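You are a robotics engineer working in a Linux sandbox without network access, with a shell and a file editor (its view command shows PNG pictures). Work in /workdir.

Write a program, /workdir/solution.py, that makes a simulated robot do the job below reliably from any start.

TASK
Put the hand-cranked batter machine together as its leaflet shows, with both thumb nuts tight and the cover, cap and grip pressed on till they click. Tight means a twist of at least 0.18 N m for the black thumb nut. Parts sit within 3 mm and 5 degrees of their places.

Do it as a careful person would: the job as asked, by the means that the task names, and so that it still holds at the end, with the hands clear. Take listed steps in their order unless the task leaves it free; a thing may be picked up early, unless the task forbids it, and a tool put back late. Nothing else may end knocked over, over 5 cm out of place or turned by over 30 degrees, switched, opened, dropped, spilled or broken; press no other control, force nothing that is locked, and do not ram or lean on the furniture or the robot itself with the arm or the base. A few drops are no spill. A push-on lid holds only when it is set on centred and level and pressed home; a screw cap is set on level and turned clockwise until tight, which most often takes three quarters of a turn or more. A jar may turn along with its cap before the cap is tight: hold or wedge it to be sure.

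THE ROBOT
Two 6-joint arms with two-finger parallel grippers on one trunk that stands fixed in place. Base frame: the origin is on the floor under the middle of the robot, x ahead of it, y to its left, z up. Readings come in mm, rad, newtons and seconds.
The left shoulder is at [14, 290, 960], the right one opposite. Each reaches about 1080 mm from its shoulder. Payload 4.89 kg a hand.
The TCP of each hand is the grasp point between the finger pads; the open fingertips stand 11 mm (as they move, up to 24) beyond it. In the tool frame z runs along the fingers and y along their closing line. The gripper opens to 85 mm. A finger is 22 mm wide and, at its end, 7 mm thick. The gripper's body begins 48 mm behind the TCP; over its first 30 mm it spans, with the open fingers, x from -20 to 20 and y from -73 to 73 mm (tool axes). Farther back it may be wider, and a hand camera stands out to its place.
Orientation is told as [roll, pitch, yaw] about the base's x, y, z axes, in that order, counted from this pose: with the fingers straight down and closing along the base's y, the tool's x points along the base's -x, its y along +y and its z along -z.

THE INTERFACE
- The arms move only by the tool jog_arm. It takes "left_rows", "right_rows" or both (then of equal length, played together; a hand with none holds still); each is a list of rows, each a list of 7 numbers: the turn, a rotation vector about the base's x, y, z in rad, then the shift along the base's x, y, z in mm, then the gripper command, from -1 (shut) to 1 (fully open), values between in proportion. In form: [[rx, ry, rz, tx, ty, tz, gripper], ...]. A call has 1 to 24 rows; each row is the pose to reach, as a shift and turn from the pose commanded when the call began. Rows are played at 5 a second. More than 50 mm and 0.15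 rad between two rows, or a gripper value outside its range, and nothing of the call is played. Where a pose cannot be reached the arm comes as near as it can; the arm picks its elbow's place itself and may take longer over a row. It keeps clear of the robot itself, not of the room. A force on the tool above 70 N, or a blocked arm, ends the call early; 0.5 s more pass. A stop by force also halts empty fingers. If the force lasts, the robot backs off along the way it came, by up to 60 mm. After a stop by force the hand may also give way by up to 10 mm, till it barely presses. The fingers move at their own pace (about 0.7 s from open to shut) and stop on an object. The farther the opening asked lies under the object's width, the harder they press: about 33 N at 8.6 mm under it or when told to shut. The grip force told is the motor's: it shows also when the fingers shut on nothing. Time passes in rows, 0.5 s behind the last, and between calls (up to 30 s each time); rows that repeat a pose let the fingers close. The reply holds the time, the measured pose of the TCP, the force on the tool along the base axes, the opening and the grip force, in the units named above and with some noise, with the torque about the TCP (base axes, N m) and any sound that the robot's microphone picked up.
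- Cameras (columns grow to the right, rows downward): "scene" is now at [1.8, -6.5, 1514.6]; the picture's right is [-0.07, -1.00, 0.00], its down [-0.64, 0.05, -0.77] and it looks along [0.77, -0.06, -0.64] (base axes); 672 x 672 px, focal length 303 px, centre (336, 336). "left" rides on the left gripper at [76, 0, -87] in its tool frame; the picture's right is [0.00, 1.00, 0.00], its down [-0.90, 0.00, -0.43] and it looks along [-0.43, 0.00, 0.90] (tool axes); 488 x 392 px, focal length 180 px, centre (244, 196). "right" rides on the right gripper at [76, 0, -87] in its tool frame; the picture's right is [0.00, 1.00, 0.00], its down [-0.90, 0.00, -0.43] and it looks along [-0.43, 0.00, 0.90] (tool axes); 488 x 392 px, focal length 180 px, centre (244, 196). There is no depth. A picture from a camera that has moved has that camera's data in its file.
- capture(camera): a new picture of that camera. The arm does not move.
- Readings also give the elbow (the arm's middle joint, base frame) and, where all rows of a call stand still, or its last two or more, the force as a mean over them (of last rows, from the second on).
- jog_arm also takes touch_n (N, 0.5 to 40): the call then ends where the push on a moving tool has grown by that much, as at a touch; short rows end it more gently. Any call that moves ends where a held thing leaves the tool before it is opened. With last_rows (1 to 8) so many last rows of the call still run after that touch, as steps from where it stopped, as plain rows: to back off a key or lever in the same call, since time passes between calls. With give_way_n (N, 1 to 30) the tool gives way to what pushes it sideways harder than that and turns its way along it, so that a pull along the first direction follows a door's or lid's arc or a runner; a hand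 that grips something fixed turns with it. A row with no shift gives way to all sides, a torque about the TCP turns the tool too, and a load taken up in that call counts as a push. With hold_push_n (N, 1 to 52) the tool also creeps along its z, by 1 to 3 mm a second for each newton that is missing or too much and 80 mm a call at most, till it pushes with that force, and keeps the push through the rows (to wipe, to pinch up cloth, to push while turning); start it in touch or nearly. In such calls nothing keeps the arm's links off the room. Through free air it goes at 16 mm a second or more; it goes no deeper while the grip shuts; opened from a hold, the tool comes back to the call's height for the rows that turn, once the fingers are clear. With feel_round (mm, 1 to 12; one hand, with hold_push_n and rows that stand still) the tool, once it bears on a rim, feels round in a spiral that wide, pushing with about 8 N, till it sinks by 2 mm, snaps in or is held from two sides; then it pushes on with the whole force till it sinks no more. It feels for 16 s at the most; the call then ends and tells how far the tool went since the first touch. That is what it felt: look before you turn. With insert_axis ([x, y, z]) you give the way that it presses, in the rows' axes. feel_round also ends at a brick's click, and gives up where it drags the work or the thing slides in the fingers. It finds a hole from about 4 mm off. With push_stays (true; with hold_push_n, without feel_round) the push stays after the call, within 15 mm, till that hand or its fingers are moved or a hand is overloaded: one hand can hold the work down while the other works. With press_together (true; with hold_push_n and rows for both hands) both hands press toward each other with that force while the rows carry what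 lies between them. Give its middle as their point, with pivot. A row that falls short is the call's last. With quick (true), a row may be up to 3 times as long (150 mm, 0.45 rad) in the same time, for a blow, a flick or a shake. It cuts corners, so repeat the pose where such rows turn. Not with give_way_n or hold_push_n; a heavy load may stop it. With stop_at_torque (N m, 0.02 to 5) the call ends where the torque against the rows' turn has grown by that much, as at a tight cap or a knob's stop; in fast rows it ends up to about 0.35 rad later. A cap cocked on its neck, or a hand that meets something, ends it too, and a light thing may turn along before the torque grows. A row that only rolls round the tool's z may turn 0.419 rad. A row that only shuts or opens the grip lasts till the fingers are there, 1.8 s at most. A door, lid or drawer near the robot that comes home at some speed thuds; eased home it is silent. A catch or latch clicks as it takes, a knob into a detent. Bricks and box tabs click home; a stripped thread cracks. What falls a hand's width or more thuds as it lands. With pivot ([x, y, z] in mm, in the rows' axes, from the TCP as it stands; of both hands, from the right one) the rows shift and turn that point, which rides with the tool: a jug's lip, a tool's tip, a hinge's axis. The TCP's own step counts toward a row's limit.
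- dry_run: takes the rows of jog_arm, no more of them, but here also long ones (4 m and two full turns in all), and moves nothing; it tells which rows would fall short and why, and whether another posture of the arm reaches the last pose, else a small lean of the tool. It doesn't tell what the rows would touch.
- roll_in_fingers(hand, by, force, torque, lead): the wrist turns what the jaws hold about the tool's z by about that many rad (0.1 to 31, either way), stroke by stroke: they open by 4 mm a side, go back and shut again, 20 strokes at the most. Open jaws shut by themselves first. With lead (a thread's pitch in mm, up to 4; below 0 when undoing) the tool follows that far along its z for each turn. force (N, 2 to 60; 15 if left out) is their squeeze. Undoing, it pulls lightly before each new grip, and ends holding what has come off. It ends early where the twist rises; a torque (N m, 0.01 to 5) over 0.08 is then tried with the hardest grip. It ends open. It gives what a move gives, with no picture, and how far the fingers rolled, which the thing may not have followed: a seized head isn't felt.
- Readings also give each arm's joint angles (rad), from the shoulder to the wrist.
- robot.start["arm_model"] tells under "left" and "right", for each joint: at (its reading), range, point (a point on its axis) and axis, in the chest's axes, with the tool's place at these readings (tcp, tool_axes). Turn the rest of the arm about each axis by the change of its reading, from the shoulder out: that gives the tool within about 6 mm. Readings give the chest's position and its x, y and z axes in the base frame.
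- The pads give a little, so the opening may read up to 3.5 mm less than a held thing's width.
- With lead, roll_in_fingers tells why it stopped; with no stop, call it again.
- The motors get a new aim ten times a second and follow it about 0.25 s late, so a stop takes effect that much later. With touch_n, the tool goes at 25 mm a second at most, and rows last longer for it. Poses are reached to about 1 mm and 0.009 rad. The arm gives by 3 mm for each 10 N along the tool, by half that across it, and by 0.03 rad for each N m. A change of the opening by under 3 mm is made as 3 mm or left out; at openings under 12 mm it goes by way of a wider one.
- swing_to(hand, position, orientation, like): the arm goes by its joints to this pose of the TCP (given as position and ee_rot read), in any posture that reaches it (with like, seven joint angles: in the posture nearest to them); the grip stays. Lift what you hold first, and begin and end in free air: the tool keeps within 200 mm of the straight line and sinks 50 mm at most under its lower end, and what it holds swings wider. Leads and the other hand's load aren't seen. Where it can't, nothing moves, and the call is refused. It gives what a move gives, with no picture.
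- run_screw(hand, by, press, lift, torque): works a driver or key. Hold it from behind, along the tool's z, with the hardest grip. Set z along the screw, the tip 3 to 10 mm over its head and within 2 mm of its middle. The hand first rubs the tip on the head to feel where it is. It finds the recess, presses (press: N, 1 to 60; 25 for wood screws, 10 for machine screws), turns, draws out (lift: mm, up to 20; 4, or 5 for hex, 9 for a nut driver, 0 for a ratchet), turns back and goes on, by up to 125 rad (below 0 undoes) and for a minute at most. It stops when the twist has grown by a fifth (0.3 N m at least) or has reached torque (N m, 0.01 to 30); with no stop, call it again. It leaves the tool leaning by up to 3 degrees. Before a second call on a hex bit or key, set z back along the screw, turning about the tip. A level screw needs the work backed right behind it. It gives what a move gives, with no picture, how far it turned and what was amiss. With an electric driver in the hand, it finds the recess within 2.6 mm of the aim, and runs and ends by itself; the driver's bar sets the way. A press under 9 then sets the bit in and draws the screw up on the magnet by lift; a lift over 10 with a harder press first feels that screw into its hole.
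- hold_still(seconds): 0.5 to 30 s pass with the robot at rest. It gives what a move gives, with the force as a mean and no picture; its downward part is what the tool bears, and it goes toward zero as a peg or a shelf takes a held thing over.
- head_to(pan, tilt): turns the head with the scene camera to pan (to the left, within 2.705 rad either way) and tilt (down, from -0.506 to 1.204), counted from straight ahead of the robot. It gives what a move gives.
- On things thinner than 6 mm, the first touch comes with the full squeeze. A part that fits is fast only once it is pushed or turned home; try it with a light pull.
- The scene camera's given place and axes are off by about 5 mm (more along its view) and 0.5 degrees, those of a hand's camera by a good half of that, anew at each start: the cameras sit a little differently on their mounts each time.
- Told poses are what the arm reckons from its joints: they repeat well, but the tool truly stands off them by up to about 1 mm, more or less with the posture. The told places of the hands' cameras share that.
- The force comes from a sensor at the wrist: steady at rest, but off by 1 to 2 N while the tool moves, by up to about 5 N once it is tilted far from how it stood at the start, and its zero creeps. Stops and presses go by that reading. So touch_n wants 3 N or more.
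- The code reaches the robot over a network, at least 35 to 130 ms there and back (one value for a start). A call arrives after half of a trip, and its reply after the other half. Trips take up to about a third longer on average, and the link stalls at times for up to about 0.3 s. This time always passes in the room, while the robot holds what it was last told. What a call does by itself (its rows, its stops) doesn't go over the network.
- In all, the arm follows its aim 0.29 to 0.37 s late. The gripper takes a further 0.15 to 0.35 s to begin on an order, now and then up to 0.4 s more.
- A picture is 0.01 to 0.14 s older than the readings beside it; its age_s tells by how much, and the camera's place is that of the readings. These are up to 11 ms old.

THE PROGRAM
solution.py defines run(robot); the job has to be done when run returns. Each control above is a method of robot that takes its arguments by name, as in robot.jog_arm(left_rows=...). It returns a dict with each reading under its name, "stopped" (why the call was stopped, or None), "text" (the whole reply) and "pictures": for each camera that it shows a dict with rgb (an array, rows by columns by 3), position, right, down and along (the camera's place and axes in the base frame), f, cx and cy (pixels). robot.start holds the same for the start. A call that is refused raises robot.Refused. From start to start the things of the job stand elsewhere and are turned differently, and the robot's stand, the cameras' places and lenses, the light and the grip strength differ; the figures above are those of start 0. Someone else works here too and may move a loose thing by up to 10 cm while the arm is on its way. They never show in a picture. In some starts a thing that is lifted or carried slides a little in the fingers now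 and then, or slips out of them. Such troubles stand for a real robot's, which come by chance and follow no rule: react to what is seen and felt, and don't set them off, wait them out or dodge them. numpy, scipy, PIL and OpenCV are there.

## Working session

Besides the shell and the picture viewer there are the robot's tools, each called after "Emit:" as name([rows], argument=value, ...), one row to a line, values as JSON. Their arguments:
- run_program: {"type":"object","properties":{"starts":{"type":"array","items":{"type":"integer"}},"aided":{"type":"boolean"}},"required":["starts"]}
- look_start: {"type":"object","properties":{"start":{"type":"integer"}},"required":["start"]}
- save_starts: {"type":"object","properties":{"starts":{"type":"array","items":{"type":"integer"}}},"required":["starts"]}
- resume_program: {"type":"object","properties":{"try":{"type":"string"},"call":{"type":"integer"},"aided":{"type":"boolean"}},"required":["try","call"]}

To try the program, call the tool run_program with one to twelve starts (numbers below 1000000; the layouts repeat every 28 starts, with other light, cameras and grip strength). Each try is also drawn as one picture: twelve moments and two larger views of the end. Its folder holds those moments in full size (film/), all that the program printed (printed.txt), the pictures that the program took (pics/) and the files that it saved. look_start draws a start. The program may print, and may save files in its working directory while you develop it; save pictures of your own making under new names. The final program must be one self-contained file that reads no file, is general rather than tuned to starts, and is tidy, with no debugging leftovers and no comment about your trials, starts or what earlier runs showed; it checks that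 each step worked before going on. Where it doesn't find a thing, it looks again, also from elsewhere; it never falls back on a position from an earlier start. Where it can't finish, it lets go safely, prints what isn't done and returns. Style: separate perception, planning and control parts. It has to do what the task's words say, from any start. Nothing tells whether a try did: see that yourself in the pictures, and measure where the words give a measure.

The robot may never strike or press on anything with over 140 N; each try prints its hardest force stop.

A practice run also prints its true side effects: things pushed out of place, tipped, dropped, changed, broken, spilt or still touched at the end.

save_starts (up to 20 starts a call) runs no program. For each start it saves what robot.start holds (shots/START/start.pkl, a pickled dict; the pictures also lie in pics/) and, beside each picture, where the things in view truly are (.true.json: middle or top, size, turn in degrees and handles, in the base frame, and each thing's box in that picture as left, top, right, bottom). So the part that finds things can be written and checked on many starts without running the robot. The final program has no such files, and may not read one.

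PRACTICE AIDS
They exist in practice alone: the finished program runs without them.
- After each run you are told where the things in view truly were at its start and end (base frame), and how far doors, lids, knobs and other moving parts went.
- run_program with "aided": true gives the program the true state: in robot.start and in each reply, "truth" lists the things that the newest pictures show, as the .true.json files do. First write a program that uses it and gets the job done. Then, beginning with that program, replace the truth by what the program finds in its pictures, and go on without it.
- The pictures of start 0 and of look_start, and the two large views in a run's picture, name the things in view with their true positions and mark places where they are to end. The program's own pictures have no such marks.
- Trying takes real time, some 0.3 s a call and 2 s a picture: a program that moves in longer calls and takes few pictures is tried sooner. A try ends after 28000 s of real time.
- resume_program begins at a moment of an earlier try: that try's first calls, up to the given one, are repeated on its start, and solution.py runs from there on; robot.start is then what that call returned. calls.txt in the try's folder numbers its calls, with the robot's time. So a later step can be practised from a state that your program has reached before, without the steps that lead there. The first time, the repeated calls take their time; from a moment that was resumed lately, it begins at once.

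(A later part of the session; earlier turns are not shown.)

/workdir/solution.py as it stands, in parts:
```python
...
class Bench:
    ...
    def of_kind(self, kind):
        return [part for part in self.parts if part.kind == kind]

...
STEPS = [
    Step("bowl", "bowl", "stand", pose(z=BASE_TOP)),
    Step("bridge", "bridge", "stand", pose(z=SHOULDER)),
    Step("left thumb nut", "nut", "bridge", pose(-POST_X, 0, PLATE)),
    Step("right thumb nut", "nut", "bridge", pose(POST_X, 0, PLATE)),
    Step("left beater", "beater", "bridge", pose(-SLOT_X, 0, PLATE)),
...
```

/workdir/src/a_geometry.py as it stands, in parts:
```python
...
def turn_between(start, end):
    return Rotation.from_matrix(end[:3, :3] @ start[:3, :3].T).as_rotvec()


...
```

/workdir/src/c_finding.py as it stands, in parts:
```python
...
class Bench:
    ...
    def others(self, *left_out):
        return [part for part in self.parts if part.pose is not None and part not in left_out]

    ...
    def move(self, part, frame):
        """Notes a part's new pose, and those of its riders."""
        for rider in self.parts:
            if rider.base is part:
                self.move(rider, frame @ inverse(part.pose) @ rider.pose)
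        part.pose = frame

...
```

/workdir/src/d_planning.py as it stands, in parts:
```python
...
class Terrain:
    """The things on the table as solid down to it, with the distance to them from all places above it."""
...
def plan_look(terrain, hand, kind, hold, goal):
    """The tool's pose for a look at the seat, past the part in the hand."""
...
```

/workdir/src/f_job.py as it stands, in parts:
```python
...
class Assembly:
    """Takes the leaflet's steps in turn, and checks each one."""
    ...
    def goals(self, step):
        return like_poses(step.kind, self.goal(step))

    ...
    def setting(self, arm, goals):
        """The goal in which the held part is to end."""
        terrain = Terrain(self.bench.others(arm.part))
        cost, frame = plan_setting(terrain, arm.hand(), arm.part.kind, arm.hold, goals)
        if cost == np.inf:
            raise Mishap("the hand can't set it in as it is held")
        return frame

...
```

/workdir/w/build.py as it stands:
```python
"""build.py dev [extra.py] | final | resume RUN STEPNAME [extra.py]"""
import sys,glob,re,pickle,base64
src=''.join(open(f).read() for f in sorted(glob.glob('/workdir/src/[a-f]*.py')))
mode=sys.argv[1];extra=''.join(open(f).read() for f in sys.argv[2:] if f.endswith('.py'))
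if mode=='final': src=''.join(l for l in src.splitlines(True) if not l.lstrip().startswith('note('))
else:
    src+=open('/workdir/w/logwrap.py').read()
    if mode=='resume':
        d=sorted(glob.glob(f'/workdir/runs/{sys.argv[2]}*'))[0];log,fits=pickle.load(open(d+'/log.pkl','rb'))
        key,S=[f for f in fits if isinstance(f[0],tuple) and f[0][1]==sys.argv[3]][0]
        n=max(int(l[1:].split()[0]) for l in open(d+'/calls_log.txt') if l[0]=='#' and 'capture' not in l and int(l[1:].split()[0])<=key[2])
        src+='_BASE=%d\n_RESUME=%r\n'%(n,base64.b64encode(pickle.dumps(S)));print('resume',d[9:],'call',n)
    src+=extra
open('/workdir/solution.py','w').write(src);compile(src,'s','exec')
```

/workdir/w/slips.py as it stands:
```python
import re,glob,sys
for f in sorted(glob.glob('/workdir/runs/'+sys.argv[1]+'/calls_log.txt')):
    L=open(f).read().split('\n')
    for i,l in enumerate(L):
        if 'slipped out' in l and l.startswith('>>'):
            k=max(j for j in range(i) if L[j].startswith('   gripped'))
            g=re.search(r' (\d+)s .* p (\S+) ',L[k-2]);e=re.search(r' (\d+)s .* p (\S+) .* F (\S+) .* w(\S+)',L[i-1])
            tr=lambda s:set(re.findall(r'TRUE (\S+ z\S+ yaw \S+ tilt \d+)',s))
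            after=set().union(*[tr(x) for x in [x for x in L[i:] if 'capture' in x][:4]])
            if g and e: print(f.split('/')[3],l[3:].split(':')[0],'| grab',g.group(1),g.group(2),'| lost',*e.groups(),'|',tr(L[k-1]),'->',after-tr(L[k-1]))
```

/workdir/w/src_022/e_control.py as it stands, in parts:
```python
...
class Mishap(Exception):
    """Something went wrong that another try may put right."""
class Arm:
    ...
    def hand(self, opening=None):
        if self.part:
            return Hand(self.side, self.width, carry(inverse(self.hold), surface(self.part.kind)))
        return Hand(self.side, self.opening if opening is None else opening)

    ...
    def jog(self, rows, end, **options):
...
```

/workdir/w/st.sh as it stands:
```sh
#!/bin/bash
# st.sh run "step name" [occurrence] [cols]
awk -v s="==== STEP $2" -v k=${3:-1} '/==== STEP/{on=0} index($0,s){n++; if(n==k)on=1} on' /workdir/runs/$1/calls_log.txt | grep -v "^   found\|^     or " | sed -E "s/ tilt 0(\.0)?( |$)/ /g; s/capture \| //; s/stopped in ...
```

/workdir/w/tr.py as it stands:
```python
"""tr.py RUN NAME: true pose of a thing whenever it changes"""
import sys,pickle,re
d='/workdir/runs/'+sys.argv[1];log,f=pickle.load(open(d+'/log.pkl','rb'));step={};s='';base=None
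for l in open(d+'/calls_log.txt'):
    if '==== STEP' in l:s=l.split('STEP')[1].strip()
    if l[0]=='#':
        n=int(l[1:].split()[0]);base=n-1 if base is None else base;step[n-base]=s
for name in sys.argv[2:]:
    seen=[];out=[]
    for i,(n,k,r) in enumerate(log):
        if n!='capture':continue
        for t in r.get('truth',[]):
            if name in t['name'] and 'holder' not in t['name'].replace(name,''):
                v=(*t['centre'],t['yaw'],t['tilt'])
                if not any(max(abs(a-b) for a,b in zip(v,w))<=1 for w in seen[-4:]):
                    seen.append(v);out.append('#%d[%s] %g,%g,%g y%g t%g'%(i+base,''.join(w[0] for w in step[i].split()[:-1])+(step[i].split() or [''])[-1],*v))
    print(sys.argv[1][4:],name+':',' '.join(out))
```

```bash
cd /workdir && cat > w/x_drop2.py <<'E'

_line_up=Assembly.line_up
_seen=set();_rng=None
def _dropping_line_up(self,arm,step):
    global _rng
    if _rng is None: _rng=np.random.default_rng(int(abs(arm.robot.start['pictures']['scene']['position'][0])*1000) if 'pictures' in arm.robot.start and 'scene' in arm.robot.start['pictures'] else 0)
    if step.name not in _seen:
        _seen.add(step.name)
        if _rng.random()<{'bowl':.2,'bridge':.25,'nut':.3,'beater':.25,'small gear':.25,'large gear':.3,'cover':.4,'crank':.5,'cap':.7,'grip':.9}[step.kind]:
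            T=Terrain(self.bench.others(arm.part))
            route=T.route(arm.hand(),arm.aim,plan_look(T,arm.hand(),step.kind,arm.hold,self.setting(arm,self.goals(step))))
            rows=[];play=arm.play;arm.play=lambda poses,**o:rows.extend(poses);arm.move(*route,step=30.0);arm.play=play
            k=int(_rng.integers(0,2 if step.kind=='beater' else 5));rows=rows[:k+3];arm.part=None
            g=[2*w/85-1 for w in (arm.opening,arm.width+3)];arm.opening=arm.width+3
            arm.jog([np.r_[turn_between(arm.aim,p),(p-arm.aim)[:3,3],g[i>=k]].tolist() for i,p in enumerate(rows)],rows[-1])
            raise Mishap('TEST DROP %d'%k)
    return _line_up(self,arm,step)
Assembly.line_up=_dropping_line_up
E
python w/slips.py 'runs/0*' 2>&1 | tail -20; python w/build.py resume 022_start24 "bridge"; grep -n "STEP\|>>" runs/022_start24/calls_log.txt | head -20
```

```text
resume runs/022_start24 call 27
25:   ==== STEP bowl
56:   ==== STEP bridge
69:>> bridge: it slipped out of the fingers
70:   ==== STEP bridge
72:>> bridge: the hand didn't get there
101:>> bridge: it isn't where it was
102:   ==== STEP bridge
129:>> bridge: it isn't where it was
130:   ==== STEP bridge
157:>> bridge: it isn't where it was
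158:   ==== STEP bridge
185:>> bridge: it isn't where it was
186:>> Stopped: the bridge failed 6 times
188:>> Not done: bridge, left thumb nut, right thumb nut, left beater, right beater, left small gear, right small gear, large gear, cover, crank, cap, grip
```

```bash
cd /workdir && cat > w/x_a.py <<'E'

_r0=_restore
def _restore(A,S):
    _r0(A,S);A.unsure=True
    for p in A.bench.of_kind('bridge'): p.handled=True
    for a in A.arms.values(): a.opening=a.width
STEPS[:]=STEPS[:3]
E
sed -n 95,101p runs/022_start24/calls_log.txt | cut -c1-150; python w/build.py resume 022_start24 "bridge" w/x_a.py; grep -n "^_BASE=" solution.py
```

```text
   found cover 0.68 760.9 -348.6 740.0 yaw -96.9 tilt 0.0
   found crank 0.45 666.2 97.4 740.0 yaw -86.7 tilt 0.0
   plan bridge ('left', 85.0) 670.5 332.1 762.5 yaw -36.4 tilt 0.0 room 166 cost 1.4 set yaw -90
#51 126s l n9  p 671,332.5,807.9 r 0.002,0.004,-0.632 F 0.1,0.4,0.7 T -0.07,0.01,0.01 w85.3 
#52 capture | TRUE 671,336 z740 yaw -36 tilt 0
   sight bridge 665.5 334.0 752.0 yaw -37.6 tilt 0.0 q 0.21 moved 5.3
>> bridge: it isn't where it was
resume runs/022_start24 call 27
1701:_BASE=27
```

```bash
cd /workdir && sed -i 's/^_BASE=27/_BASE=51/' solution.py
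```

```text
(no output)
```

Emit:
resume_program(try="runs/022_start24", call=51, aided=true)

```text
start 24: the program ran to its end; ended at 342 s after 79 calls; force stops 0; side effects: none; picture: runs/024_start24/film.png
truly, at the start (base frame, mm): batter machine stand middle [774.0, -55.0, 813.0], turned -90.0 degrees; enamel batter bowl middle [735.0, 278.0, 786.0], turned -66.0 degrees; gear bridge middle [921.0, 231.0, 762.0], turned -101.0 degrees; paddle beater middle [893.0, -333.0, 809.0], turned -92.0 degrees; small gear middle [647.0, -200.0, 746.0], turned -110.0 degrees; paddle beater middle [890.0, -414.0, 809.0], turned -92.0 degrees; small gear middle [855.0, -237.0, 746.0], turned -60.0 degrees; large gear middle [654.0, -307.0, 764.0], turned -89.0 degrees; crank arm middle [669.0, 72.0, 755.0], turned -87.0 degrees; black thumb nut middle [610.0, 47.0, 748.0], turned -101.0 degrees; black thumb nut middle [638.0, -48.0, 748.0], turned -79.0 degrees; gear cover middle [761.0, -349.0, 754.0], turned -97.0 degrees; red hub cap middle [938.0, -181.0, 747.0], turned -128.0 degrees; wooden crank grip middle [618.0, -117.0, 758.0], turned -82.0 degrees; beater holder middle [892.0, -373.0, 792.0], turned -92.0 degrees
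truly, at the end (base frame, mm): batter machine stand middle [774.0, -55.0, 813.0], turned -90.0 degrees; enamel batter bowl middle [774.0, -56.0, 802.0], turned -125.0 degrees; gear bridge middle [774.0, -55.0, 874.0], turned -90.0 degrees; paddle beater middle [893.0, -333.0, 809.0], turned -92.0 degrees; small gear middle [647.0, -200.0, 746.0], turned -110.0 degrees; paddle beater middle [890.0, -414.0, 809.0], turned -92.0 degrees; small gear middle [855.0, -237.0, 746.0], turned -60.0 degrees; large gear middle [654.0, -307.0, 764.0], turned -89.0 degrees; crank arm middle [669.0, 72.0, 755.0], turned -87.0 degrees; black thumb nut middle [775.0, 49.0, 882.0], turned -93.0 degrees; black thumb nut middle [638.0, -48.0, 748.0], turned -79.0 degrees; gear cover middle [761.0, -349.0, 754.0], turned -97.0 degrees; red hub cap middle [938.0, -181.0, 747.0], turned -128.0 degrees; wooden crank grip middle [618.0, -117.0, 758.0], turned -82.0 degrees; beater holder middle [892.0, -373.0, 792.0], turned -92.0 degrees
The batter machine is together.
```

```bash
cd /workdir && python w/build.py dev w/x_drop2.py
```

```text
(no output)
```

Emit:
run_program(starts=[42,43,44,45,46,47,60,61,62,63], aided=true)

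```text
start 42: the program ran to its end; ended at 834 s after 331 calls; force stops 0; side effects: cm knob on the floor; picture: runs/025_start42/film.png
truly, at the start (base frame, mm): batter machine stand middle [765.0, -41.0, 813.0], turned -95.0 degrees; enamel batter bowl middle [694.0, 276.0, 786.0], turned -87.0 degrees; gear bridge middle [893.0, 223.0, 762.0], turned -94.0 degrees; paddle beater middle [941.0, -339.0, 809.0], turned -121.0 degrees; small gear middle [647.0, -186.0, 746.0], turned -96.0 degrees; paddle beater middle [899.0, -409.0, 809.0], turned -121.0 degrees; small gear middle [709.0, -221.0, 746.0], turned -89.0 degrees; large gear middle [683.0, -313.0, 764.0], turned -101.0 degrees; crank arm middle [649.0, 96.0, 755.0], turned -88.0 degrees; black thumb nut middle [639.0, 2.0, 748.0], turned -99.0 degrees; black thumb nut middle [623.0, -70.0, 748.0], turned -73.0 degrees; gear cover middle [779.0, -376.0, 754.0], turned -98.0 degrees; red hub cap middle [876.0, -234.0, 747.0], turned -72.0 degrees; wooden crank grip middle [652.0, -130.0, 758.0], turned -83.0 degrees; beater holder middle [920.0, -374.0, 792.0], turned -121.0 degrees; samovar urn middle [786.0, -695.0, 796.0], turned -90.0 degrees
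truly, at the end (base frame, mm): batter machine stand middle [765.0, -41.0, 813.0], turned -95.0 degrees; enamel batter bowl middle [764.0, -42.0, 802.0], turned -135.0 degrees; gear bridge middle [765.0, -42.0, 874.0], turned -95.0 degrees; paddle beater middle [768.0, -2.0, 839.0], turned -95.0 degrees; small gear middle [669.0, -99.0, 746.0], turned 155.0 degrees; paddle beater middle [761.0, -83.0, 839.0], turned -95.0 degrees; small gear middle [767.0, -2.0, 883.0], turned 85.0 degrees; large gear middle [683.0, -313.0, 764.0], turned -101.0 degrees; crank arm middle [649.0, 96.0, 755.0], turned -88.0 degrees; black thumb nut middle [774.0, 62.0, 882.0], turned -118.0 degrees; black thumb nut middle [756.0, -145.0, 882.0], turned -63.0 degrees; gear cover middle [779.0, -376.0, 754.0], turned -98.0 degrees; red hub cap middle [876.0, -234.0, 747.0], turned -72.0 degrees; wooden crank grip middle [1243.0, 823.0, 12.0], turned -65.0 degrees
bowl: it isn't where it was
bridge: TEST DROP 4
left small gear: TEST DROP 4
right small gear: TEST DROP 3
right small gear: no hand can get at it
right small gear: no hand can get at it
right small gear: no hand can get at it
right small gear: no hand can get at it
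right small gear: no hand can get at it
Stopped: the right small gear failed 6 times
Not done: right small gear, large gear, cover, crank, cap, grip

start 43: the program ran to its end; ended at 299 s after 110 calls; force stops 0; side effects: none; picture: runs/025_start43/film.png
truly, at the start (base frame, mm): batter machine stand middle [806.0, -49.0, 813.0], turned -93.0 degrees; enamel batter bowl middle [701.0, 259.0, 786.0], turned -102.0 degrees; gear bridge middle [883.0, 249.0, 762.0], turned -77.0 degrees; paddle beater middle [883.0, -261.0, 809.0], turned -70.0 degrees; small gear middle [623.0, -244.0, 746.0], turned -69.0 degrees; paddle beater middle [910.0, -338.0, 809.0], turned -70.0 degrees; small gear middle [707.0, -253.0, 746.0], turned -86.0 degrees; large gear middle [642.0, -312.0, 764.0], turned -91.0 degrees; crank arm middle [633.0, 107.0, 755.0], turned -94.0 degrees; black thumb nut middle [654.0, 25.0, 748.0], turned -98.0 degrees; black thumb nut middle [698.0, -21.0, 748.0], turned -90.0 degrees; gear cover middle [775.0, -330.0, 754.0], turned -90.0 degrees; red hub cap middle [694.0, -131.0, 747.0], turned -82.0 degrees; wooden crank grip middle [635.0, -188.0, 758.0], turned -124.0 degrees; beater holder middle [896.0, -300.0, 792.0], turned -70.0 degrees; samovar urn middle [786.0, -695.0, 796.0], turned -90.0 degrees
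truly, at the end (base frame, mm): batter machine stand middle [806.0, -49.0, 813.0], turned -93.0 degrees; enamel batter bowl middle [806.0, -49.0, 802.0], turned -179.0 degrees; gear bridge middle [805.0, -48.0, 874.0], turned -93.0 degrees; paddle beater middle [883.0, -261.0, 809.0], turned -70.0 degrees; small gear middle [623.0, -244.0, 746.0], turned -69.0 degrees; paddle beater middle [910.0, -338.0, 809.0], turned -70.0 degrees; small gear middle [707.0, -253.0, 746.0], turned -86.0 degrees; large gear middle [642.0, -312.0, 764.0], turned -91.0 degrees; crank arm middle [633.0, 107.0, 755.0], turned -94.0 degrees; black thumb nut middle [654.0, 25.0, 748.0], turned -98.0 degrees; black thumb nut middle [744.0, -3.0, 764.0], turned -160.0 degrees; gear cover middle [775.0, -330.0, 754.0], turned -90.0 degrees; red hub cap middle [694.0, -131.0, 747.0], turned -82.0 degrees; wooden crank grip middle [635.0, -188.0, 758.0], turned -124.0 degrees
left thumb nut: TEST DROP 4
left thumb nut: no hand can get at it
left thumb nut: no hand can get at it
left thumb nut: no hand can get at it
left thumb nut: no hand can get at it
left thumb nut: no hand can get at it
Stopped: the left thumb nut failed 6 times
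Not done: left thumb nut, right thumb nut, left beater, right beater, left small gear, right small gear, large gear, cover, crank, cap, grip

start 44: the program ran to its end; ended at 941 s after 341 calls; force stops 0; side effects: cm nut2 on the floor; picture: runs/025_start44/film.png
truly, at the start (base frame, mm): batter machine stand middle [758.0, -9.0, 813.0], turned -85.0 degrees; enamel batter bowl middle [705.0, 244.0, 786.0], turned -79.0 degrees; gear bridge middle [912.0, 182.0, 762.0], turned -100.0 degrees; paddle beater middle [885.0, -338.0, 809.0], turned -95.0 degrees; small gear middle [628.0, -210.0, 746.0], turned -66.0 degrees; paddle beater middle [878.0, -419.0, 809.0], turned -95.0 degrees; small gear middle [691.0, -169.0, 746.0], turned -91.0 degrees; large gear middle [685.0, -324.0, 764.0], turned -69.0 degrees; crank arm middle [612.0, 77.0, 755.0], turned -100.0 degrees; black thumb nut middle [649.0, -9.0, 748.0], turned -97.0 degrees; black thumb nut middle [746.0, -185.0, 748.0], turned -56.0 degrees; gear cover middle [778.0, -344.0, 754.0], turned -90.0 degrees; red hub cap middle [887.0, -173.0, 747.0], turned -98.0 degrees; wooden crank grip middle [732.0, -239.0, 758.0], turned -74.0 degrees
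truly, at the end (base frame, mm): batter machine stand middle [758.0, -9.0, 813.0], turned -85.0 degrees; enamel batter bowl middle [758.0, -10.0, 802.0], turned -118.0 degrees; gear bridge middle [758.0, -8.0, 874.0], turned -85.0 degrees; paddle beater middle [885.0, -338.0, 809.0], turned -95.0 degrees; small gear middle [628.0, -210.0, 746.0], turned -66.0 degrees; paddle beater middle [878.0, -419.0, 809.0], turned -95.0 degrees; small gear middle [691.0, -169.0, 746.0], turned -91.0 degrees; large gear middle [685.0, -324.0, 764.0], turned -69.0 degrees; crank arm middle [612.0, 77.0, 755.0], turned -100.0 degrees; black thumb nut middle [748.0, 95.0, 882.0], turned -145.0 degrees; gear cover middle [778.0, -344.0, 754.0], turned -90.0 degrees; wooden crank grip middle [732.0, -239.0, 758.0], turned -74.0 degrees; beater holder middle [881.0, -378.0, 792.0], turned -95.0 degrees
left thumb nut: TEST DROP 2
left thumb nut: it stands on its head
right thumb nut: it slipped out of the fingers
right thumb nut: it isn't where it was
right thumb nut: it isn't where it was
right thumb nut: it isn't where it was
right thumb nut: it isn't where it was
right thumb nut: it isn't where it was
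Stopped: the right thumb nut failed 6 times
Not done: right thumb nut, left beater, right beater, left small gear, right small gear, large gear, cover, crank, cap, grip

start 45: the program ran to its end; ended at 1195 s after 541 calls; force stops 0; side effects: none; picture: runs/025_start45/film.png
truly, at the start (base frame, mm): batter machine stand middle [744.0, -46.0, 813.0], turned -88.0 degrees; enamel batter bowl middle [717.0, 241.0, 786.0], turned -97.0 degrees; gear bridge middle [898.0, 267.0, 762.0], turned -71.0 degrees; paddle beater middle [892.0, -345.0, 809.0], turned -55.0 degrees; small gear middle [631.0, -194.0, 746.0], turned -97.0 degrees; paddle beater middle [938.0, -411.0, 809.0], turned -55.0 degrees; small gear middle [861.0, -194.0, 746.0], turned -84.0 degrees; large gear middle [665.0, -309.0, 764.0], turned -104.0 degrees; crank arm middle [617.0, 77.0, 755.0], turned -92.0 degrees; black thumb nut middle [636.0, -5.0, 748.0], turned -93.0 degrees; black thumb nut middle [631.0, -55.0, 748.0], turned -79.0 degrees; gear cover middle [770.0, -336.0, 754.0], turned -100.0 degrees; red hub cap middle [858.0, -137.0, 747.0], turned -121.0 degrees; wooden crank grip middle [621.0, -122.0, 758.0], turned -79.0 degrees; beater holder middle [915.0, -378.0, 792.0], turned -55.0 degrees; samovar urn middle [786.0, -695.0, 796.0], turned -90.0 degrees
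truly, at the end (base frame, mm): batter machine stand middle [744.0, -45.0, 813.0], turned -88.0 degrees; enamel batter bowl middle [745.0, -45.0, 802.0], turned -128.0 degrees; gear bridge middle [744.0, -45.0, 874.0], turned -88.0 degrees; paddle beater middle [742.0, -5.0, 839.0], turned -90.0 degrees; small gear middle [742.0, -5.0, 883.0], turned 92.0 degrees; paddle beater middle [746.0, -86.0, 839.0], turned -87.0 degrees; small gear middle [746.0, -86.0, 883.0], turned -87.0 degrees; large gear middle [744.0, -45.0, 898.0], turned -89.0 degrees; crank arm middle [744.0, -71.0, 919.0], turned -90.0 degrees; black thumb nut middle [741.0, 58.0, 882.0], turned -91.0 degrees; black thumb nut middle [748.0, -149.0, 882.0], turned -124.0 degrees; gear cover middle [744.0, -45.0, 889.0], turned -84.0 degrees; red hub cap middle [744.0, -45.0, 921.0], turned 170.0 degrees; wooden crank grip middle [744.0, -100.0, 931.0], turned 164.0 degrees
right thumb nut: TEST DROP 1
large gear: TEST DROP 1
cover: TEST DROP 3
crank: TEST DROP 0
cap: TEST DROP 1
grip: TEST DROP 0
grip: there is no way there
The batter machine is together.

start 46: the program ran to its end; ended at 1104 s after 489 calls; force stops 0; side effects: none; picture: runs/025_start46/film.png
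truly, at the start (base frame, mm): batter machine stand middle [760.0, -31.0, 813.0], turned -93.0 degrees; enamel batter bowl middle [722.0, 261.0, 786.0], turned -80.0 degrees; gear bridge middle [882.0, 241.0, 762.0], turned -84.0 degrees; paddle beater middle [946.0, -297.0, 809.0], turned -96.0 degrees; small gear middle [640.0, -201.0, 746.0], turned -75.0 degrees; paddle beater middle [938.0, -377.0, 809.0], turned -96.0 degrees; small gear middle [704.0, -189.0, 746.0], turned -87.0 degrees; large gear middle [655.0, -299.0, 764.0], turned -79.0 degrees; crank arm middle [638.0, 93.0, 755.0], turned -91.0 degrees; black thumb nut middle [639.0, 3.0, 748.0], turned -97.0 degrees; black thumb nut middle [625.0, -64.0, 748.0], turned -112.0 degrees; gear cover middle [781.0, -315.0, 754.0], turned -121.0 degrees; red hub cap middle [907.0, -109.0, 747.0], turned -69.0 degrees; wooden crank grip middle [647.0, -145.0, 758.0], turned -108.0 degrees; beater holder middle [942.0, -337.0, 792.0], turned -96.0 degrees
truly, at the end (base frame, mm): batter machine stand middle [760.0, -31.0, 813.0], turned -93.0 degrees; enamel batter bowl middle [761.0, -31.0, 802.0], turned -127.0 degrees; gear bridge middle [761.0, -31.0, 874.0], turned -93.0 degrees; paddle beater middle [764.0, 10.0, 839.0], turned -93.0 degrees; small gear middle [764.0, 11.0, 883.0], turned 87.0 degrees; paddle beater middle [759.0, -71.0, 839.0], turned -93.0 degrees; small gear middle [760.0, -71.0, 883.0], turned -92.0 degrees; large gear middle [761.0, -31.0, 899.0], turned -93.0 degrees; crank arm middle [760.0, -57.0, 918.0], turned -93.0 degrees; black thumb nut middle [766.0, 73.0, 882.0], turned -91.0 degrees; black thumb nut middle [755.0, -135.0, 882.0], turned -95.0 degrees; gear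 cover middle [761.0, -31.0, 888.0], turned -93.0 degrees; red hub cap middle [761.0, -31.0, 922.0], turned -73.0 degrees; wooden crank grip middle [758.0, -86.0, 930.0], turned -131.0 degrees
bridge: TEST DROP 4
bridge: it doesn't go in
left small gear: TEST DROP 3
cover: TEST DROP 2
grip: TEST DROP 1
The batter machine is together.

start 47: the program ran to its end; ended at 1119 s after 509 calls; force stops 0; side effects: none; picture: runs/025_start47/film.png
truly, at the start (base frame, mm): batter machine stand middle [769.0, -47.0, 813.0], turned -88.0 degrees; enamel batter bowl middle [688.0, 264.0, 786.0], turned -90.0 degrees; gear bridge middle [896.0, 234.0, 762.0], turned -97.0 degrees; paddle beater middle [886.0, -288.0, 809.0], turned -84.0 degrees; small gear middle [621.0, -197.0, 746.0], turned -112.0 degrees; paddle beater middle [894.0, -368.0, 809.0], turned -84.0 degrees; small gear middle [713.0, -222.0, 746.0], turned -93.0 degrees; large gear middle [638.0, -282.0, 764.0], turned -82.0 degrees; crank arm middle [659.0, 81.0, 755.0], turned -85.0 degrees; black thumb nut middle [627.0, -6.0, 748.0], turned -85.0 degrees; black thumb nut middle [625.0, -77.0, 748.0], turned -84.0 degrees; gear cover middle [733.0, -332.0, 754.0], turned -96.0 degrees; red hub cap middle [919.0, -192.0, 747.0], turned -61.0 degrees; wooden crank grip middle [662.0, -137.0, 758.0], turned -69.0 degrees; beater holder middle [890.0, -328.0, 792.0], turned -84.0 degrees
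truly, at the end (base frame, mm): batter machine stand middle [769.0, -47.0, 813.0], turned -88.0 degrees; enamel batter bowl middle [769.0, -48.0, 802.0], turned -149.0 degrees; gear bridge middle [770.0, -48.0, 874.0], turned -88.0 degrees; paddle beater middle [769.0, -7.0, 839.0], turned -88.0 degrees; small gear middle [769.0, -7.0, 883.0], turned 92.0 degrees; paddle beater middle [772.0, -88.0, 839.0], turned -88.0 degrees; small gear middle [772.0, -89.0, 883.0], turned -88.0 degrees; large gear middle [770.0, -48.0, 899.0], turned -86.0 degrees; crank arm middle [772.0, -74.0, 918.0], turned -86.0 degrees; black thumb nut middle [766.0, 57.0, 882.0], turned -153.0 degrees; black thumb nut middle [773.0, -151.0, 882.0], turned -40.0 degrees; gear cover middle [770.0, -48.0, 888.0], turned -88.0 degrees; red hub cap middle [770.0, -48.0, 922.0], turned -76.0 degrees; wooden crank grip middle [774.0, -103.0, 930.0], turned 23.0 degrees
left thumb nut: TEST DROP 0
right thumb nut: TEST DROP 2
left small gear: TEST DROP 1
large gear: it isn't where it was
cover: TEST DROP 1
cap: TEST DROP 0
grip: TEST DROP 2
The batter machine is together.

start 60: the program ran to its end; ended at 1595 s after 654 calls; force stops 0; side effects: none; picture: runs/025_start60/film.png
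truly, at the start (base frame, mm): batter machine stand middle [772.0, -30.0, 813.0], turned -77.0 degrees; enamel batter bowl middle [706.0, 231.0, 786.0], turned -74.0 degrees; gear bridge middle [875.0, 263.0, 762.0], turned -90.0 degrees; paddle beater middle [976.0, -289.0, 809.0], turned -88.0 degrees; small gear middle [640.0, -183.0, 746.0], turned -69.0 degrees; paddle beater middle [978.0, -370.0, 809.0], turned -88.0 degrees; small gear middle [700.0, -230.0, 746.0], turned -77.0 degrees; large gear middle [674.0, -339.0, 764.0], turned -107.0 degrees; crank arm middle [619.0, 74.0, 755.0], turned -79.0 degrees; black thumb nut middle [651.0, -6.0, 748.0], turned -92.0 degrees; black thumb nut middle [634.0, -66.0, 748.0], turned -77.0 degrees; gear cover middle [833.0, -305.0, 754.0], turned -93.0 degrees; wooden crank grip middle [638.0, -116.0, 758.0], turned -82.0 degrees; beater holder middle [977.0, -330.0, 792.0], turned -88.0 degrees; samovar urn middle [786.0, -695.0, 796.0], turned -90.0 degrees
truly, at the end (base frame, mm): 
right thumb nut: TEST DROP 0
right small gear: TEST DROP 0
large gear: TEST DROP 1
large gear: it slipped out of the fingers
cover: TEST DROP 4
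crank: TEST DROP 3
cap: TEST DROP 2
cap: it doesn't go in
cap: it doesn't go in
cap: it doesn't go in
cap: it doesn't go in
cap: it stands on its head
Stopped: the cap failed 6 times
Not done: cap, grip

start 61: the program ran to its end; ended at 828 s after 290 calls; force stops 0; side effects: none; picture: runs/025_start61/film.png
truly, at the start (base frame, mm): batter machine stand middle [765.0, -35.0, 813.0], turned -81.0 degrees; enamel batter bowl middle [690.0, 238.0, 786.0], turned -93.0 degrees; gear bridge middle [903.0, 259.0, 762.0], turned -107.0 degrees; paddle beater middle [944.0, -342.0, 809.0], turned -84.0 degrees; small gear middle [635.0, -203.0, 746.0], turned -93.0 degrees; paddle beater middle [953.0, -423.0, 809.0], turned -84.0 degrees; small gear middle [696.0, -208.0, 746.0], turned -80.0 degrees; large gear middle [641.0, -295.0, 764.0], turned -69.0 degrees; crank arm middle [650.0, 87.0, 755.0], turned -89.0 degrees; black thumb nut middle [638.0, 9.0, 748.0], turned -94.0 degrees; black thumb nut middle [628.0, -60.0, 748.0], turned -88.0 degrees; gear cover middle [773.0, -319.0, 754.0], turned -62.0 degrees; red hub cap middle [922.0, -187.0, 747.0], turned -85.0 degrees; wooden crank grip middle [641.0, -156.0, 758.0], turned -86.0 degrees; drying rest middle [903.0, 259.0, 746.0], turned -107.0 degrees
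truly, at the end (base frame, mm): batter machine stand middle [765.0, -35.0, 813.0], turned -81.0 degrees; enamel batter bowl middle [765.0, -34.0, 802.0], turned -114.0 degrees; gear bridge middle [765.0, -36.0, 874.0], turned -81.0 degrees; paddle beater middle [833.0, -239.0, 748.0], turned -63.0 degrees; small gear middle [635.0, -203.0, 746.0], turned -93.0 degrees; paddle beater middle [953.0, -423.0, 809.0], turned -84.0 degrees; small gear middle [696.0, -208.0, 746.0], turned -80.0 degrees; large gear middle [641.0, -295.0, 764.0], turned -69.0 degrees; crank arm middle [650.0, 87.0, 755.0], turned -89.0 degrees; black thumb nut middle [748.0, 68.0, 882.0], turned 113.0 degrees; black thumb nut middle [781.0, -138.0, 882.0], turned -62.0 degrees; gear cover middle [773.0, -319.0, 754.0], turned -62.0 degrees; red hub cap middle [960.0, -5.0, 747.0], turned -53.0 degrees; wooden crank grip middle [641.0, -156.0, 758.0], turned -86.0 degrees
bridge: TEST DROP 1
left thumb nut: TEST DROP 3
left beater: TEST DROP 0
left beater: no hand can get at it
left beater: no hand can get at it
left beater: no hand can get at it
left beater: no hand can get at it
left beater: no hand can get at it
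Stopped: the left beater failed 6 times
Not done: left beater, right beater, left small gear, right small gear, large gear, cover, crank, cap, grip

start 62: the program ran to its end; ended at 989 s after 426 calls; force stops 0; side effects: none; picture: runs/025_start62/film.png
truly, at the start (base frame, mm): batter machine stand middle [763.0, -2.0, 813.0], turned -90.0 degrees; enamel batter bowl middle [709.0, 260.0, 786.0], turned -78.0 degrees; gear bridge middle [900.0, 213.0, 762.0], turned -92.0 degrees; paddle beater middle [881.0, -335.0, 809.0], turned -95.0 degrees; small gear middle [630.0, -199.0, 746.0], turned -82.0 degrees; paddle beater middle [875.0, -416.0, 809.0], turned -95.0 degrees; small gear middle [787.0, -164.0, 746.0], turned -89.0 degrees; large gear middle [685.0, -329.0, 764.0], turned -84.0 degrees; crank arm middle [613.0, 106.0, 755.0], turned -102.0 degrees; black thumb nut middle [654.0, -1.0, 748.0], turned -103.0 degrees; black thumb nut middle [653.0, -56.0, 748.0], turned -101.0 degrees; gear cover middle [898.0, -207.0, 754.0], turned -77.0 degrees; red hub cap middle [699.0, -242.0, 747.0], turned -122.0 degrees; wooden crank grip middle [605.0, -53.0, 758.0], turned -94.0 degrees; samovar urn middle [786.0, -695.0, 796.0], turned -90.0 degrees; beater holder middle [878.0, -376.0, 792.0], turned -95.0 degrees
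truly, at the end (base frame, mm): batter machine stand middle [763.0, -2.0, 813.0], turned -90.0 degrees; enamel batter bowl middle [762.0, -3.0, 802.0], turned -109.0 degrees; gear bridge middle [762.0, -3.0, 874.0], turned -90.0 degrees; paddle beater middle [762.0, 38.0, 839.0], turned -90.0 degrees; small gear middle [763.0, -43.0, 883.0], turned -90.0 degrees; paddle beater middle [763.0, -43.0, 839.0], turned -89.0 degrees; small gear middle [763.0, 38.0, 883.0], turned 90.0 degrees; large gear middle [762.0, -3.0, 898.0], turned -91.0 degrees; crank arm middle [649.0, 65.0, 750.0], turned -113.0 degrees; black thumb nut middle [763.0, 102.0, 882.0], turned -117.0 degrees; black thumb nut middle [764.0, -106.0, 882.0], turned -138.0 degrees; gear cover middle [762.0, -3.0, 888.0], turned -90.0 degrees; red hub cap middle [699.0, -242.0, 747.0], turned -122.0 degrees; wooden crank grip middle [605.0, -53.0, 758.0], turned -94.0 degrees; beater holder middle [878.0, -376.0, 792.0], turned -95.0 degrees
right thumb nut: TEST DROP 3
cover: TEST DROP 3
crank: TEST DROP 4
crank: the fingers met something on their way down
crank: it isn't where it was
crank: the fingers met something on their way down
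crank: it isn't where it was
crank: the fingers met something on their way down
Stopped: the crank failed 6 times
Not done: crank, cap, grip

start 63: the program ran to its end; ended at 480 s after 176 calls; force stops 0; side effects: cm nut2 on the floor; picture: runs/025_start63/film.png
truly, at the start (base frame, mm): batter machine stand middle [806.0, -52.0, 813.0], turned -92.0 degrees; enamel batter bowl middle [680.0, 216.0, 786.0], turned -88.0 degrees; gear bridge middle [877.0, 276.0, 762.0], turned -86.0 degrees; paddle beater middle [919.0, -241.0, 809.0], turned -103.0 degrees; small gear middle [665.0, -203.0, 746.0], turned -106.0 degrees; paddle beater middle [901.0, -321.0, 809.0], turned -103.0 degrees; small gear middle [721.0, -228.0, 746.0], turned -88.0 degrees; large gear middle [675.0, -348.0, 764.0], turned -100.0 degrees; crank arm middle [701.0, 24.0, 755.0], turned -95.0 degrees; black thumb nut middle [690.0, -117.0, 748.0], turned -93.0 degrees; black thumb nut middle [622.0, -6.0, 748.0], turned -91.0 degrees; gear cover middle [765.0, -331.0, 754.0], turned -88.0 degrees; red hub cap middle [812.0, -238.0, 747.0], turned -118.0 degrees; wooden crank grip middle [627.0, -122.0, 758.0], turned -76.0 degrees; drying rest middle [877.0, 276.0, 746.0], turned -86.0 degrees
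truly, at the end (base frame, mm): batter machine stand middle [806.0, -52.0, 813.0], turned -92.0 degrees; enamel batter bowl middle [805.0, -52.0, 802.0], turned -51.0 degrees; gear bridge middle [806.0, -51.0, 874.0], turned -93.0 degrees; paddle beater middle [919.0, -241.0, 809.0], turned -103.0 degrees; small gear middle [665.0, -203.0, 746.0], turned -106.0 degrees; paddle beater middle [901.0, -321.0, 809.0], turned -103.0 degrees; small gear middle [721.0, -228.0, 746.0], turned -88.0 degrees; large gear middle [675.0, -348.0, 764.0], turned -100.0 degrees; crank arm middle [708.0, 24.0, 755.0], turned -96.0 degrees; black thumb nut middle [690.0, -117.0, 748.0], turned -93.0 degrees; gear cover middle [765.0, -331.0, 754.0], turned -88.0 degrees; red hub cap middle [812.0, -238.0, 747.0], turned -118.0 degrees; wooden crank grip middle [627.0, -122.0, 758.0], turned -76.0 degrees
bowl: TEST DROP 4
left thumb nut: TEST DROP 1
left thumb nut: the fingers didn't close on it as they should
left thumb nut: no hand can get at it
left thumb nut: no hand can get at it
left thumb nut: no hand can get at it
left thumb nut: it isn't where it was
Stopped: the left thumb nut failed 6 times
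Not done: left thumb nut, right thumb nut, left beater, right beater, left small gear, right small gear, large gear, cover, crank, cap, grip
```

```bash
cd /workdir && cat w/slips.py; python w/slips.py '025*' | tail; bash w/st.sh 025_start44 "right thumb nut" 1; python w/tr.py 025_start44 nut | tail -22
```

```text
import re,glob,sys
for f in sorted(glob.glob('/workdir/runs/'+sys.argv[1]+'/calls_log.txt')):
    L=open(f).read().split('\n')
    for i,l in enumerate(L):
        if 'slipped out' in l and l.startswith('>>'):
            k=max(j for j in range(i) if L[j].startswith('   gripped'))
            g=re.search(r' (\d+)s .* p (\S+) ',L[k-2]);e=re.search(r' (\d+)s .* p (\S+) .* F (\S+) .* w(\S+)',L[i-1])
            tr=lambda s:set(re.findall(r'TRUE (\S+ z\S+ yaw \S+ tilt \d+)',s))
            after=set().union(*[tr(x) for x in [x for x in L[i:] if 'capture' in x][:4]])
            if g and e: print(f.split('/')[3],l[3:].split(':')[0],'| grab',g.group(1),g.group(2),'| lost',*e.groups(),'|',tr(L[k-1]),'->',after-tr(L[k-1]))
025_start44 right thumb nut | grab 370 746.7,-184.8,768.7 | lost 376 769.2,-111.6,938.1 0,-0.1,0.5 31.2 | {'746,-185 z740 yaw -55 tilt 0', '748,95 z874 yaw -145 tilt 0'} -> {'-190,1234 z0 yaw -131 tilt 180'}
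025_start60 large gear | grab 692 687.7,-320.4,795.8 | lost 698 725.3,-215,878.9 -0.2,0.2,-0.2 13.9 | {'688,-321 z740 yaw -103 tilt 0'} -> {'707,-265 z740 yaw -98 tilt 0'}
 ==== STEP right thumb nut
 plan nut ('right', 51.5) 747.2 -185.4 768.7 yaw 30.0 room 12 cost 1.0 set 768.2 -111.7 902.7 yaw 20.2 
#147 l11 p 519.8,400.1,1030 r 0 F 0.5,-0.4,0 Tz0.01 w41.5 
#148 r1 p 520.1,-399.6,1029.8 r 0.002 F -0.1,0.5,0.7 Tz0 w85.2 
#149 r1 p 520.1,-399.6,1029.8 r 0.002 F -0.1,0.3,0.5 Tz0 w51.1 
#150 r12 p 747.8,-184.9,814.1 r 0.525 F -0.6,0.5,1.2 Tz0.03 w51.1 
#151 TRUE 748,95 z874 yaw -145 | TRUE 746,-185 z740 yaw -56 
 sight nut 746.9 -185.4 740.0 yaw -150.0 q 0.94 moved 0.4
 bore 0.96
#152 r1 p 746.9,-185,803.9 r 0.523 F -0.1,0.3,0.8 Tz0.02 w51.1 
#153 r8 touch_=8.0 p 746.7,-184.8,768.7 r 0.523 F -0.2,0.2,0.8 Tz0.01 w51.1 
#154 r1 p 746.7,-184.8,768.7 r 0.523 F 0.1,0.2,0.9 Tz0.01 w28.1 
#155 TRUE 748,95 z874 yaw -145 | TRUE 746,-185 z740 yaw -55 
 gripped nut 746.2 -185.5 740.0 yaw -150.0 tilt 0.3 q 0.89 nominal 747.2 -185.0 740.0 yaw -150.0 tilt 0.3
#156 r3 touch_=12.0 p 747.4,-185,783.6 r 0.523 F 0,0.7,-0.3 Tz0 w28.1 
#157 r9 p 769.2,-111.7,938.1 r 0.354 F 0,0.2,0.3 Tz0.01 w17.3 {'the held thing left the tool; the commanded pose is now the measured one', 'heard': 't
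#158 r1 p 769.2,-111.6,938.1 r 0.354 F 0,-0.1,0.5 Tz0.02 w31.2 {'heard': 'thud, thud'}
>> right thumb nut: it slipped out of the fingers
start44 nut: #3[] 649,-9,748 y-97 t0 #3[] 746,-185,748 y-56 t0 #60[ltnut] 612,-17,748 y-87 t180 #88[ltnut] 676,164,754 y-60 t90 #103[ltnut] 671,173,748 y-121 t0 #110[ltnut] 749,95,918 y-130 t0 #110[ltnut] 746,-185,748 y-56 t0 #146[ltnut] 748,95,882 y-145 t0 #162[rtnut] -190,1234,8 y-131 t180
```

```bash
cd /workdir && python w/slips.py '0*' | cut -c1-200; echo; python w/tr.py 025_start60 cap;  python w/tr.py 025_start63 nut; python w/tr.py 025_start62 crank\ arm; python w/tr.py 025_start61 beater; python w/tr.py 025_start42 small grip; python w/tr.py 025_start43 nut; grep -h "bore" runs/025_start60/calls_log.txt runs/025_start44/calls_log.txt | tr '\n' ' '
```

```text
018_start11 bridge | grab 74 924.9,113.7,763.7 | lost 78 902.4,86.2,881 -0.3,0.9,0.1 0.0 | {'926,110 z752 yaw -82 tilt 0'} -> {'915,97 z752 yaw -84 tilt 0'}
020_start11 bridge | grab 74 925.2,113.5,764.5 | lost 79 906.4,90.8,877.5 -0.3,0.8,0.3 0.0 | {'926,110 z752 yaw -82 tilt 0'} -> {'915,96 z752 yaw -83 tilt 0'}
020_start11 grip | grab 844 730.9,-198,780.7 | lost 855 775.9,-81.2,972.6 -1.3,0.6,-0.9 0.0 | {'743,-195 z736 yaw -74 tilt 80'} -> {'626,-134 z733 yaw -71 tilt 80'}
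020_start15 left beater | grab 380 878.3,-262.6,876.6 | lost 382 878.8,-262.7,910.7 -0.3,0,-1.1 0.0 | {'910,-338 z752 yaw -70 tilt 0', '883,-261 z752 yaw -70 tilt 0'} -> {'883,-261 z752 yaw -71 tilt 0
020_start16 right small gear | grab 640 626.5,-210.5,766.1 | lost 644 677.3,-150.9,853.3 -0.5,1,0.3 0.0 | {'755,32 z877 yaw 95 tilt 0', '628,-211 z740 yaw -66 tilt 0'} -> {'647,-189 z740 yaw -71 tilt 
020_start8 large gear | grab 527 631.9,-299,796.9 | lost 532 710.7,-195.5,896.2 -0.5,-1.2,-0.2 0.0 | {'636,-297 z740 yaw -70 tilt 0'} -> {'653,-219 z740 yaw -81 tilt 0'}
020_start8 crank | grab 653 619.9,76.5,766.9 | lost 657 712.4,6.1,906.9 -1.1,-0.4,0.7 0.0 | {'620,76 z740 yaw -89 tilt 0'} -> {'687,28 z740 yaw -74 tilt 0'}
022_start20 large gear | grab 538 681.7,-286.8,794.8 | lost 543 715.1,-214.6,918.1 -0.7,-0.3,-0.2 0.0 | {'682,-287 z740 yaw -98 tilt 0'} -> {'759,-184 z708 yaw -11 tilt 126'}
022_start24 bridge | grab 78 920.1,230.8,762.7 | lost 81 921,229.9,784.9 2,0.3,3.3 22.8 | {'921,231 z752 yaw -101 tilt 0'} -> {'671,336 z740 yaw -36 tilt 0'}
022_start29 left small gear | grab 466 688.2,-208.5,766.3 | lost 468 687.8,-208.8,781.1 0.1,0.7,0.2 0.0 | {'688,-209 z740 yaw -89 tilt 0', '624,-194 z740 yaw -70 tilt 0'} -> {'686,-208 z740 yaw -89 ti
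023_start32 Stopped | grab 433 675.1,-339.1,795.8 | lost 439 674.8,-339.2,821.3 0.4,-0.5,-0.6 85.3 | {'675,-339 z740 yaw -97 tilt 1'} -> set()
023_start40 bridge | grab 74 904.5,159.4,762.7 | lost 78 904.6,159.6,780.5 0.3,0,-0.4 78.4 | {'905,159 z752 yaw -101 tilt 0'} -> set()
023_start40 bridge | grab 122 904.3,159.5,762.9 | lost 128 895.1,147.8,879.7 0.8,0.2,-0.8 78.4 | {'904,159 z752 yaw -101 tilt 0'} -> {'906,159 z752 yaw -102 tilt 0'}
025_start44 right thumb nut | grab 370 746.7,-184.8,768.7 | lost 376 769.2,-111.6,938.1 0,-0.1,0.5 31.2 | {'746,-185 z740 yaw -55 tilt 0', '748,95 z874 yaw -145 tilt 0'} -> {'-190,1234 z0 yaw -131 til
025_start60 large gear | grab 692 687.7,-320.4,795.8 | lost 698 725.3,-215,878.9 -0.2,0.2,-0.2 13.9 | {'688,-321 z740 yaw -103 tilt 0'} -> {'707,-265 z740 yaw -98 tilt 0'}

start60 cap: #3[] 923,-205,747 y-71 t0 #443[cap] 892,-184,747 y116 t180 #464[cap] 770,-31,958 y115 t180 #472[cap] 769,-32,956 y114 t180 #494[cap] 891,-185,747 y119 t180 #513[cap] 770,-31,957 y117 t180 #521[cap] 770,-33,956 y132 t180
start63 nut: #3[] 690,-117,748 y-93 t0 #3[] 622,-6,748 y-91 t0 #81[ltnut] 648,-739,14 y115 t90
start62 crank arm: #3[] 613,106,755 y-102 t0 #329[crank] 649,65,750 y-113 t90
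start61 beater: #3[] 944,-342,809 y-84 t0 #3[] 953,-423,809 y-84 t0 #199[lbeater] 944,-202,748 y164 t85 #277[lbeater] 833,-239,748 y-63 t85
start42 small: #3[] 647,-186,746 y-96 t0 #3[] 709,-221,746 y-89 t0 #277[rsgear] 658,-110,746 y146 t180 #277[rsgear] 767,-2,883 y85 t0 #283[rsgear] 669,-99,746 y155 t180
start42 grip: #3[] 652,-130,758 y-83 t0 #277[rsgear] 1243,823,12 y-65 t80
start43 nut: #3[] 654,25,748 y-98 t0 #3[] 698,-21,748 y-90 t0 #60[ltnut] 744,-3,764 y-160 t180
   bore 1.11    bore 0.99    bore 1.00    bore 0.98    bore 0.85    bore 0.76    bore 0.79    bore 0.72    bore 0.51    bore 1.01    bore 0.17    bore 1.07    bore 0.96 
```

```bash
cd /workdir && bash w/st.sh 025_start61 "left beater" 2 | tail -12; grep "found beater\|plan fallen\|sight beater\|gripped beater" runs/025_start61/calls_log.txt | cut -c1-170; grep -n "found small" runs/025_start42/calls_log.txt | tail -3| cut -c1-200; grep -B3 "bore 0.[5-8]" runs/025_start60/calls_log.txt | cut -c1-140
```

```text
#199 TRUE 944,-202 z731 yaw 164 tilt 85 | TRUE 953,-423 z752 yaw -84 
#200 r7 p 879.6,-350.7,1029.6 r 0 F -0.4,0.4,0 Tz0.01 w85.1 
#201 TRUE 944,-202 z731 yaw 164 tilt 85 | TRUE 953,-423 z752 yaw -84 
#202 r11 p 519.9,-400.1,1029.2 r 0 F 0.4,0,0.8 Tz0.01 w85.1 
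#203 l1 p 520,400.1,1029.8 r -0.004 F -0.4,0.7,0.1 Tz-0.03 w42.3 
#204 l1 p 520,400.1,1029.8 r -0.004 F 0.1,0.4,-0.1 Tz-0.02 w85.1 
#205 l13 p 799.8,19.5,1030.5 r -0.004 F -0.6,0.4,0.6 Tz-0.04 w85.1 
#206 TRUE 944,-202 z731 yaw 164 tilt 85 | TRUE 953,-423 z752 yaw -84 
#207 l6 p 780.5,200.5,1030 r -0.004 F 0,0,0 Tz-0.05 w85.1 
#208 TRUE 944,-202 z731 yaw 164 tilt 85 | TRUE 953,-423 z752 yaw -84 
 machine 0.77 765.7 -35.3 864.0 yaw -80.8 
>> left beater: no hand can get at it
   sight beater 945.5 -342.7 844.0 yaw -83.3 tilt 0.0 q 0.87 moved 0.6
   gripped beater 945.4 -342.5 844.0 yaw -83.2 tilt 0.0 q 0.77 nominal 945.3 -341.9 844.0 yaw -83.2 tilt 0.0
   found beater | fallen 968.8 -208.3 740.0 yaw 164.8 tilt 0.0 0.22 0.66
   found beater | fallen 969.1 -208.3 740.0 yaw 164.6 tilt 0.0 0.28 0.68
   found beater | fallen 969.4 -208.6 740.0 yaw 164.6 tilt 0.0 0.30 0.67
   found beater | fallen 969.2 -209.4 740.0 yaw 172.7 tilt 0.0 0.22 0.49
   found beater
   found beater | fallen 970.6 -209.0 740.0 yaw 164.0 tilt 0.0 0.28 0.74
   plan fallen beater ('right', 34) 892.7 -186.7 767.4 yaw -16.0 tilt 0.0 room 4 cost 10.3 set 739.0 -215.0 767.4 yaw -0.0 tilt 0.0
   sight beater 912.6 -193.4 751.0 yaw 164.3 tilt 84.6 q 0.75 moved 1.0
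   gripped beater 1032.4 -207.2 751.3 yaw 0.6 tilt 84.5 q 0.79 nominal 913.0 -193.2 751.0 yaw 165.4 tilt 84.8
   found beater | fallen 822.1 -216.7 740.0 yaw -62.7 tilt 0.0 0.36 0.79
   plan fallen beater ('right', 34) 856.8 -283.8 769.7 yaw 117.3 tilt 24.0 room 20 cost 8.4 set 744.5 -230.0 769.7 yaw -0.0 tilt 24.0
   sight beater 791.3 -158.2 751.0 yaw 117.6 tilt 84.6 q 0.72 moved 126.2
514:   found small gear | small  667.2 -99.2 740.0 yaw -4.9 tilt 0.0 0.49 0.72 | small  668.9 -101.3 756.0 yaw -5.2 tilt 0.0 0.48 0.40
535:   found small gear | small  667.5 -99.4 740.0 yaw -4.4 tilt 0.0 0.52 0.77 | small  668.8 -101.6 756.0 yaw -4.6 tilt 0.0 0.50 0.42
556:   found small gear | small  667.4 -99.0 740.0 yaw -4.8 tilt 0.0 0.50 0.76 | small  668.8 -101.3 756.0 yaw -5.0 tilt 0.0 0.51 0.38
#456 1015s r n14  p 890.5,-183.2,814 r -0.003,-0.173,0.262 F -0.2,-0.2,0 T 0.02,-0.01,0.01 w43.1 
#457 capture | TRUE 892,-184 z740 yaw 116 tilt 180
   sight cap 893.2 -184.1 740.0 yaw 15.0 tilt 0.0 q 0.95 moved 1.6
   bore 0.85
--
#505 1159s r n14  p 889.6,-184,814.1 r 0.005,-0.174,0.262 F -0.2,-0.7,0.3 T 0.08,-0.02,0.01 w42.8 
#506 capture | TRUE 891,-185 z740 yaw 119 tilt 180
   sight cap 892.2 -184.6 740.0 yaw 15.0 tilt 0.0 q 1.00 moved 2.0
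   bore 0.76
--
#554 1304s r n14  p 889.1,-184.3,813.9 r -0.002,-0.176,0.261 F -0.3,-0.6,0.2 T 0.05,-0.03,0.01 w43.1 
#555 capture | TRUE 891,-185 z740 yaw 119 tilt 180
   sight cap 891.9 -184.9 740.0 yaw 15.0 tilt 0.0 q 1.00 moved 1.7
   bore 0.79
--
#603 1445s r n14  p 889,-184,814.4 r -0.004,-0.169,0.262 F -0.6,-0.3,0.2 T 0.03,-0.05,-0.01 w43.1 
#604 capture | TRUE 891,-185 z740 yaw 120 tilt 180
   sight cap 891.6 -185.8 740.0 yaw 15.0 tilt 0.0 q 1.00 moved 2.5
   bore 0.72
--
#652 1590s r n14  p 890,-184.4,812.4 r -0.007,0.002,0.005 F -0.1,0,0 T -0.04,-0.04,0 w42.8 
#653 capture
   sight cap 890.4 -187.3 740.0 yaw -0.0 tilt 0.0 q 0.99 moved 2.3
   bore 0.51
```

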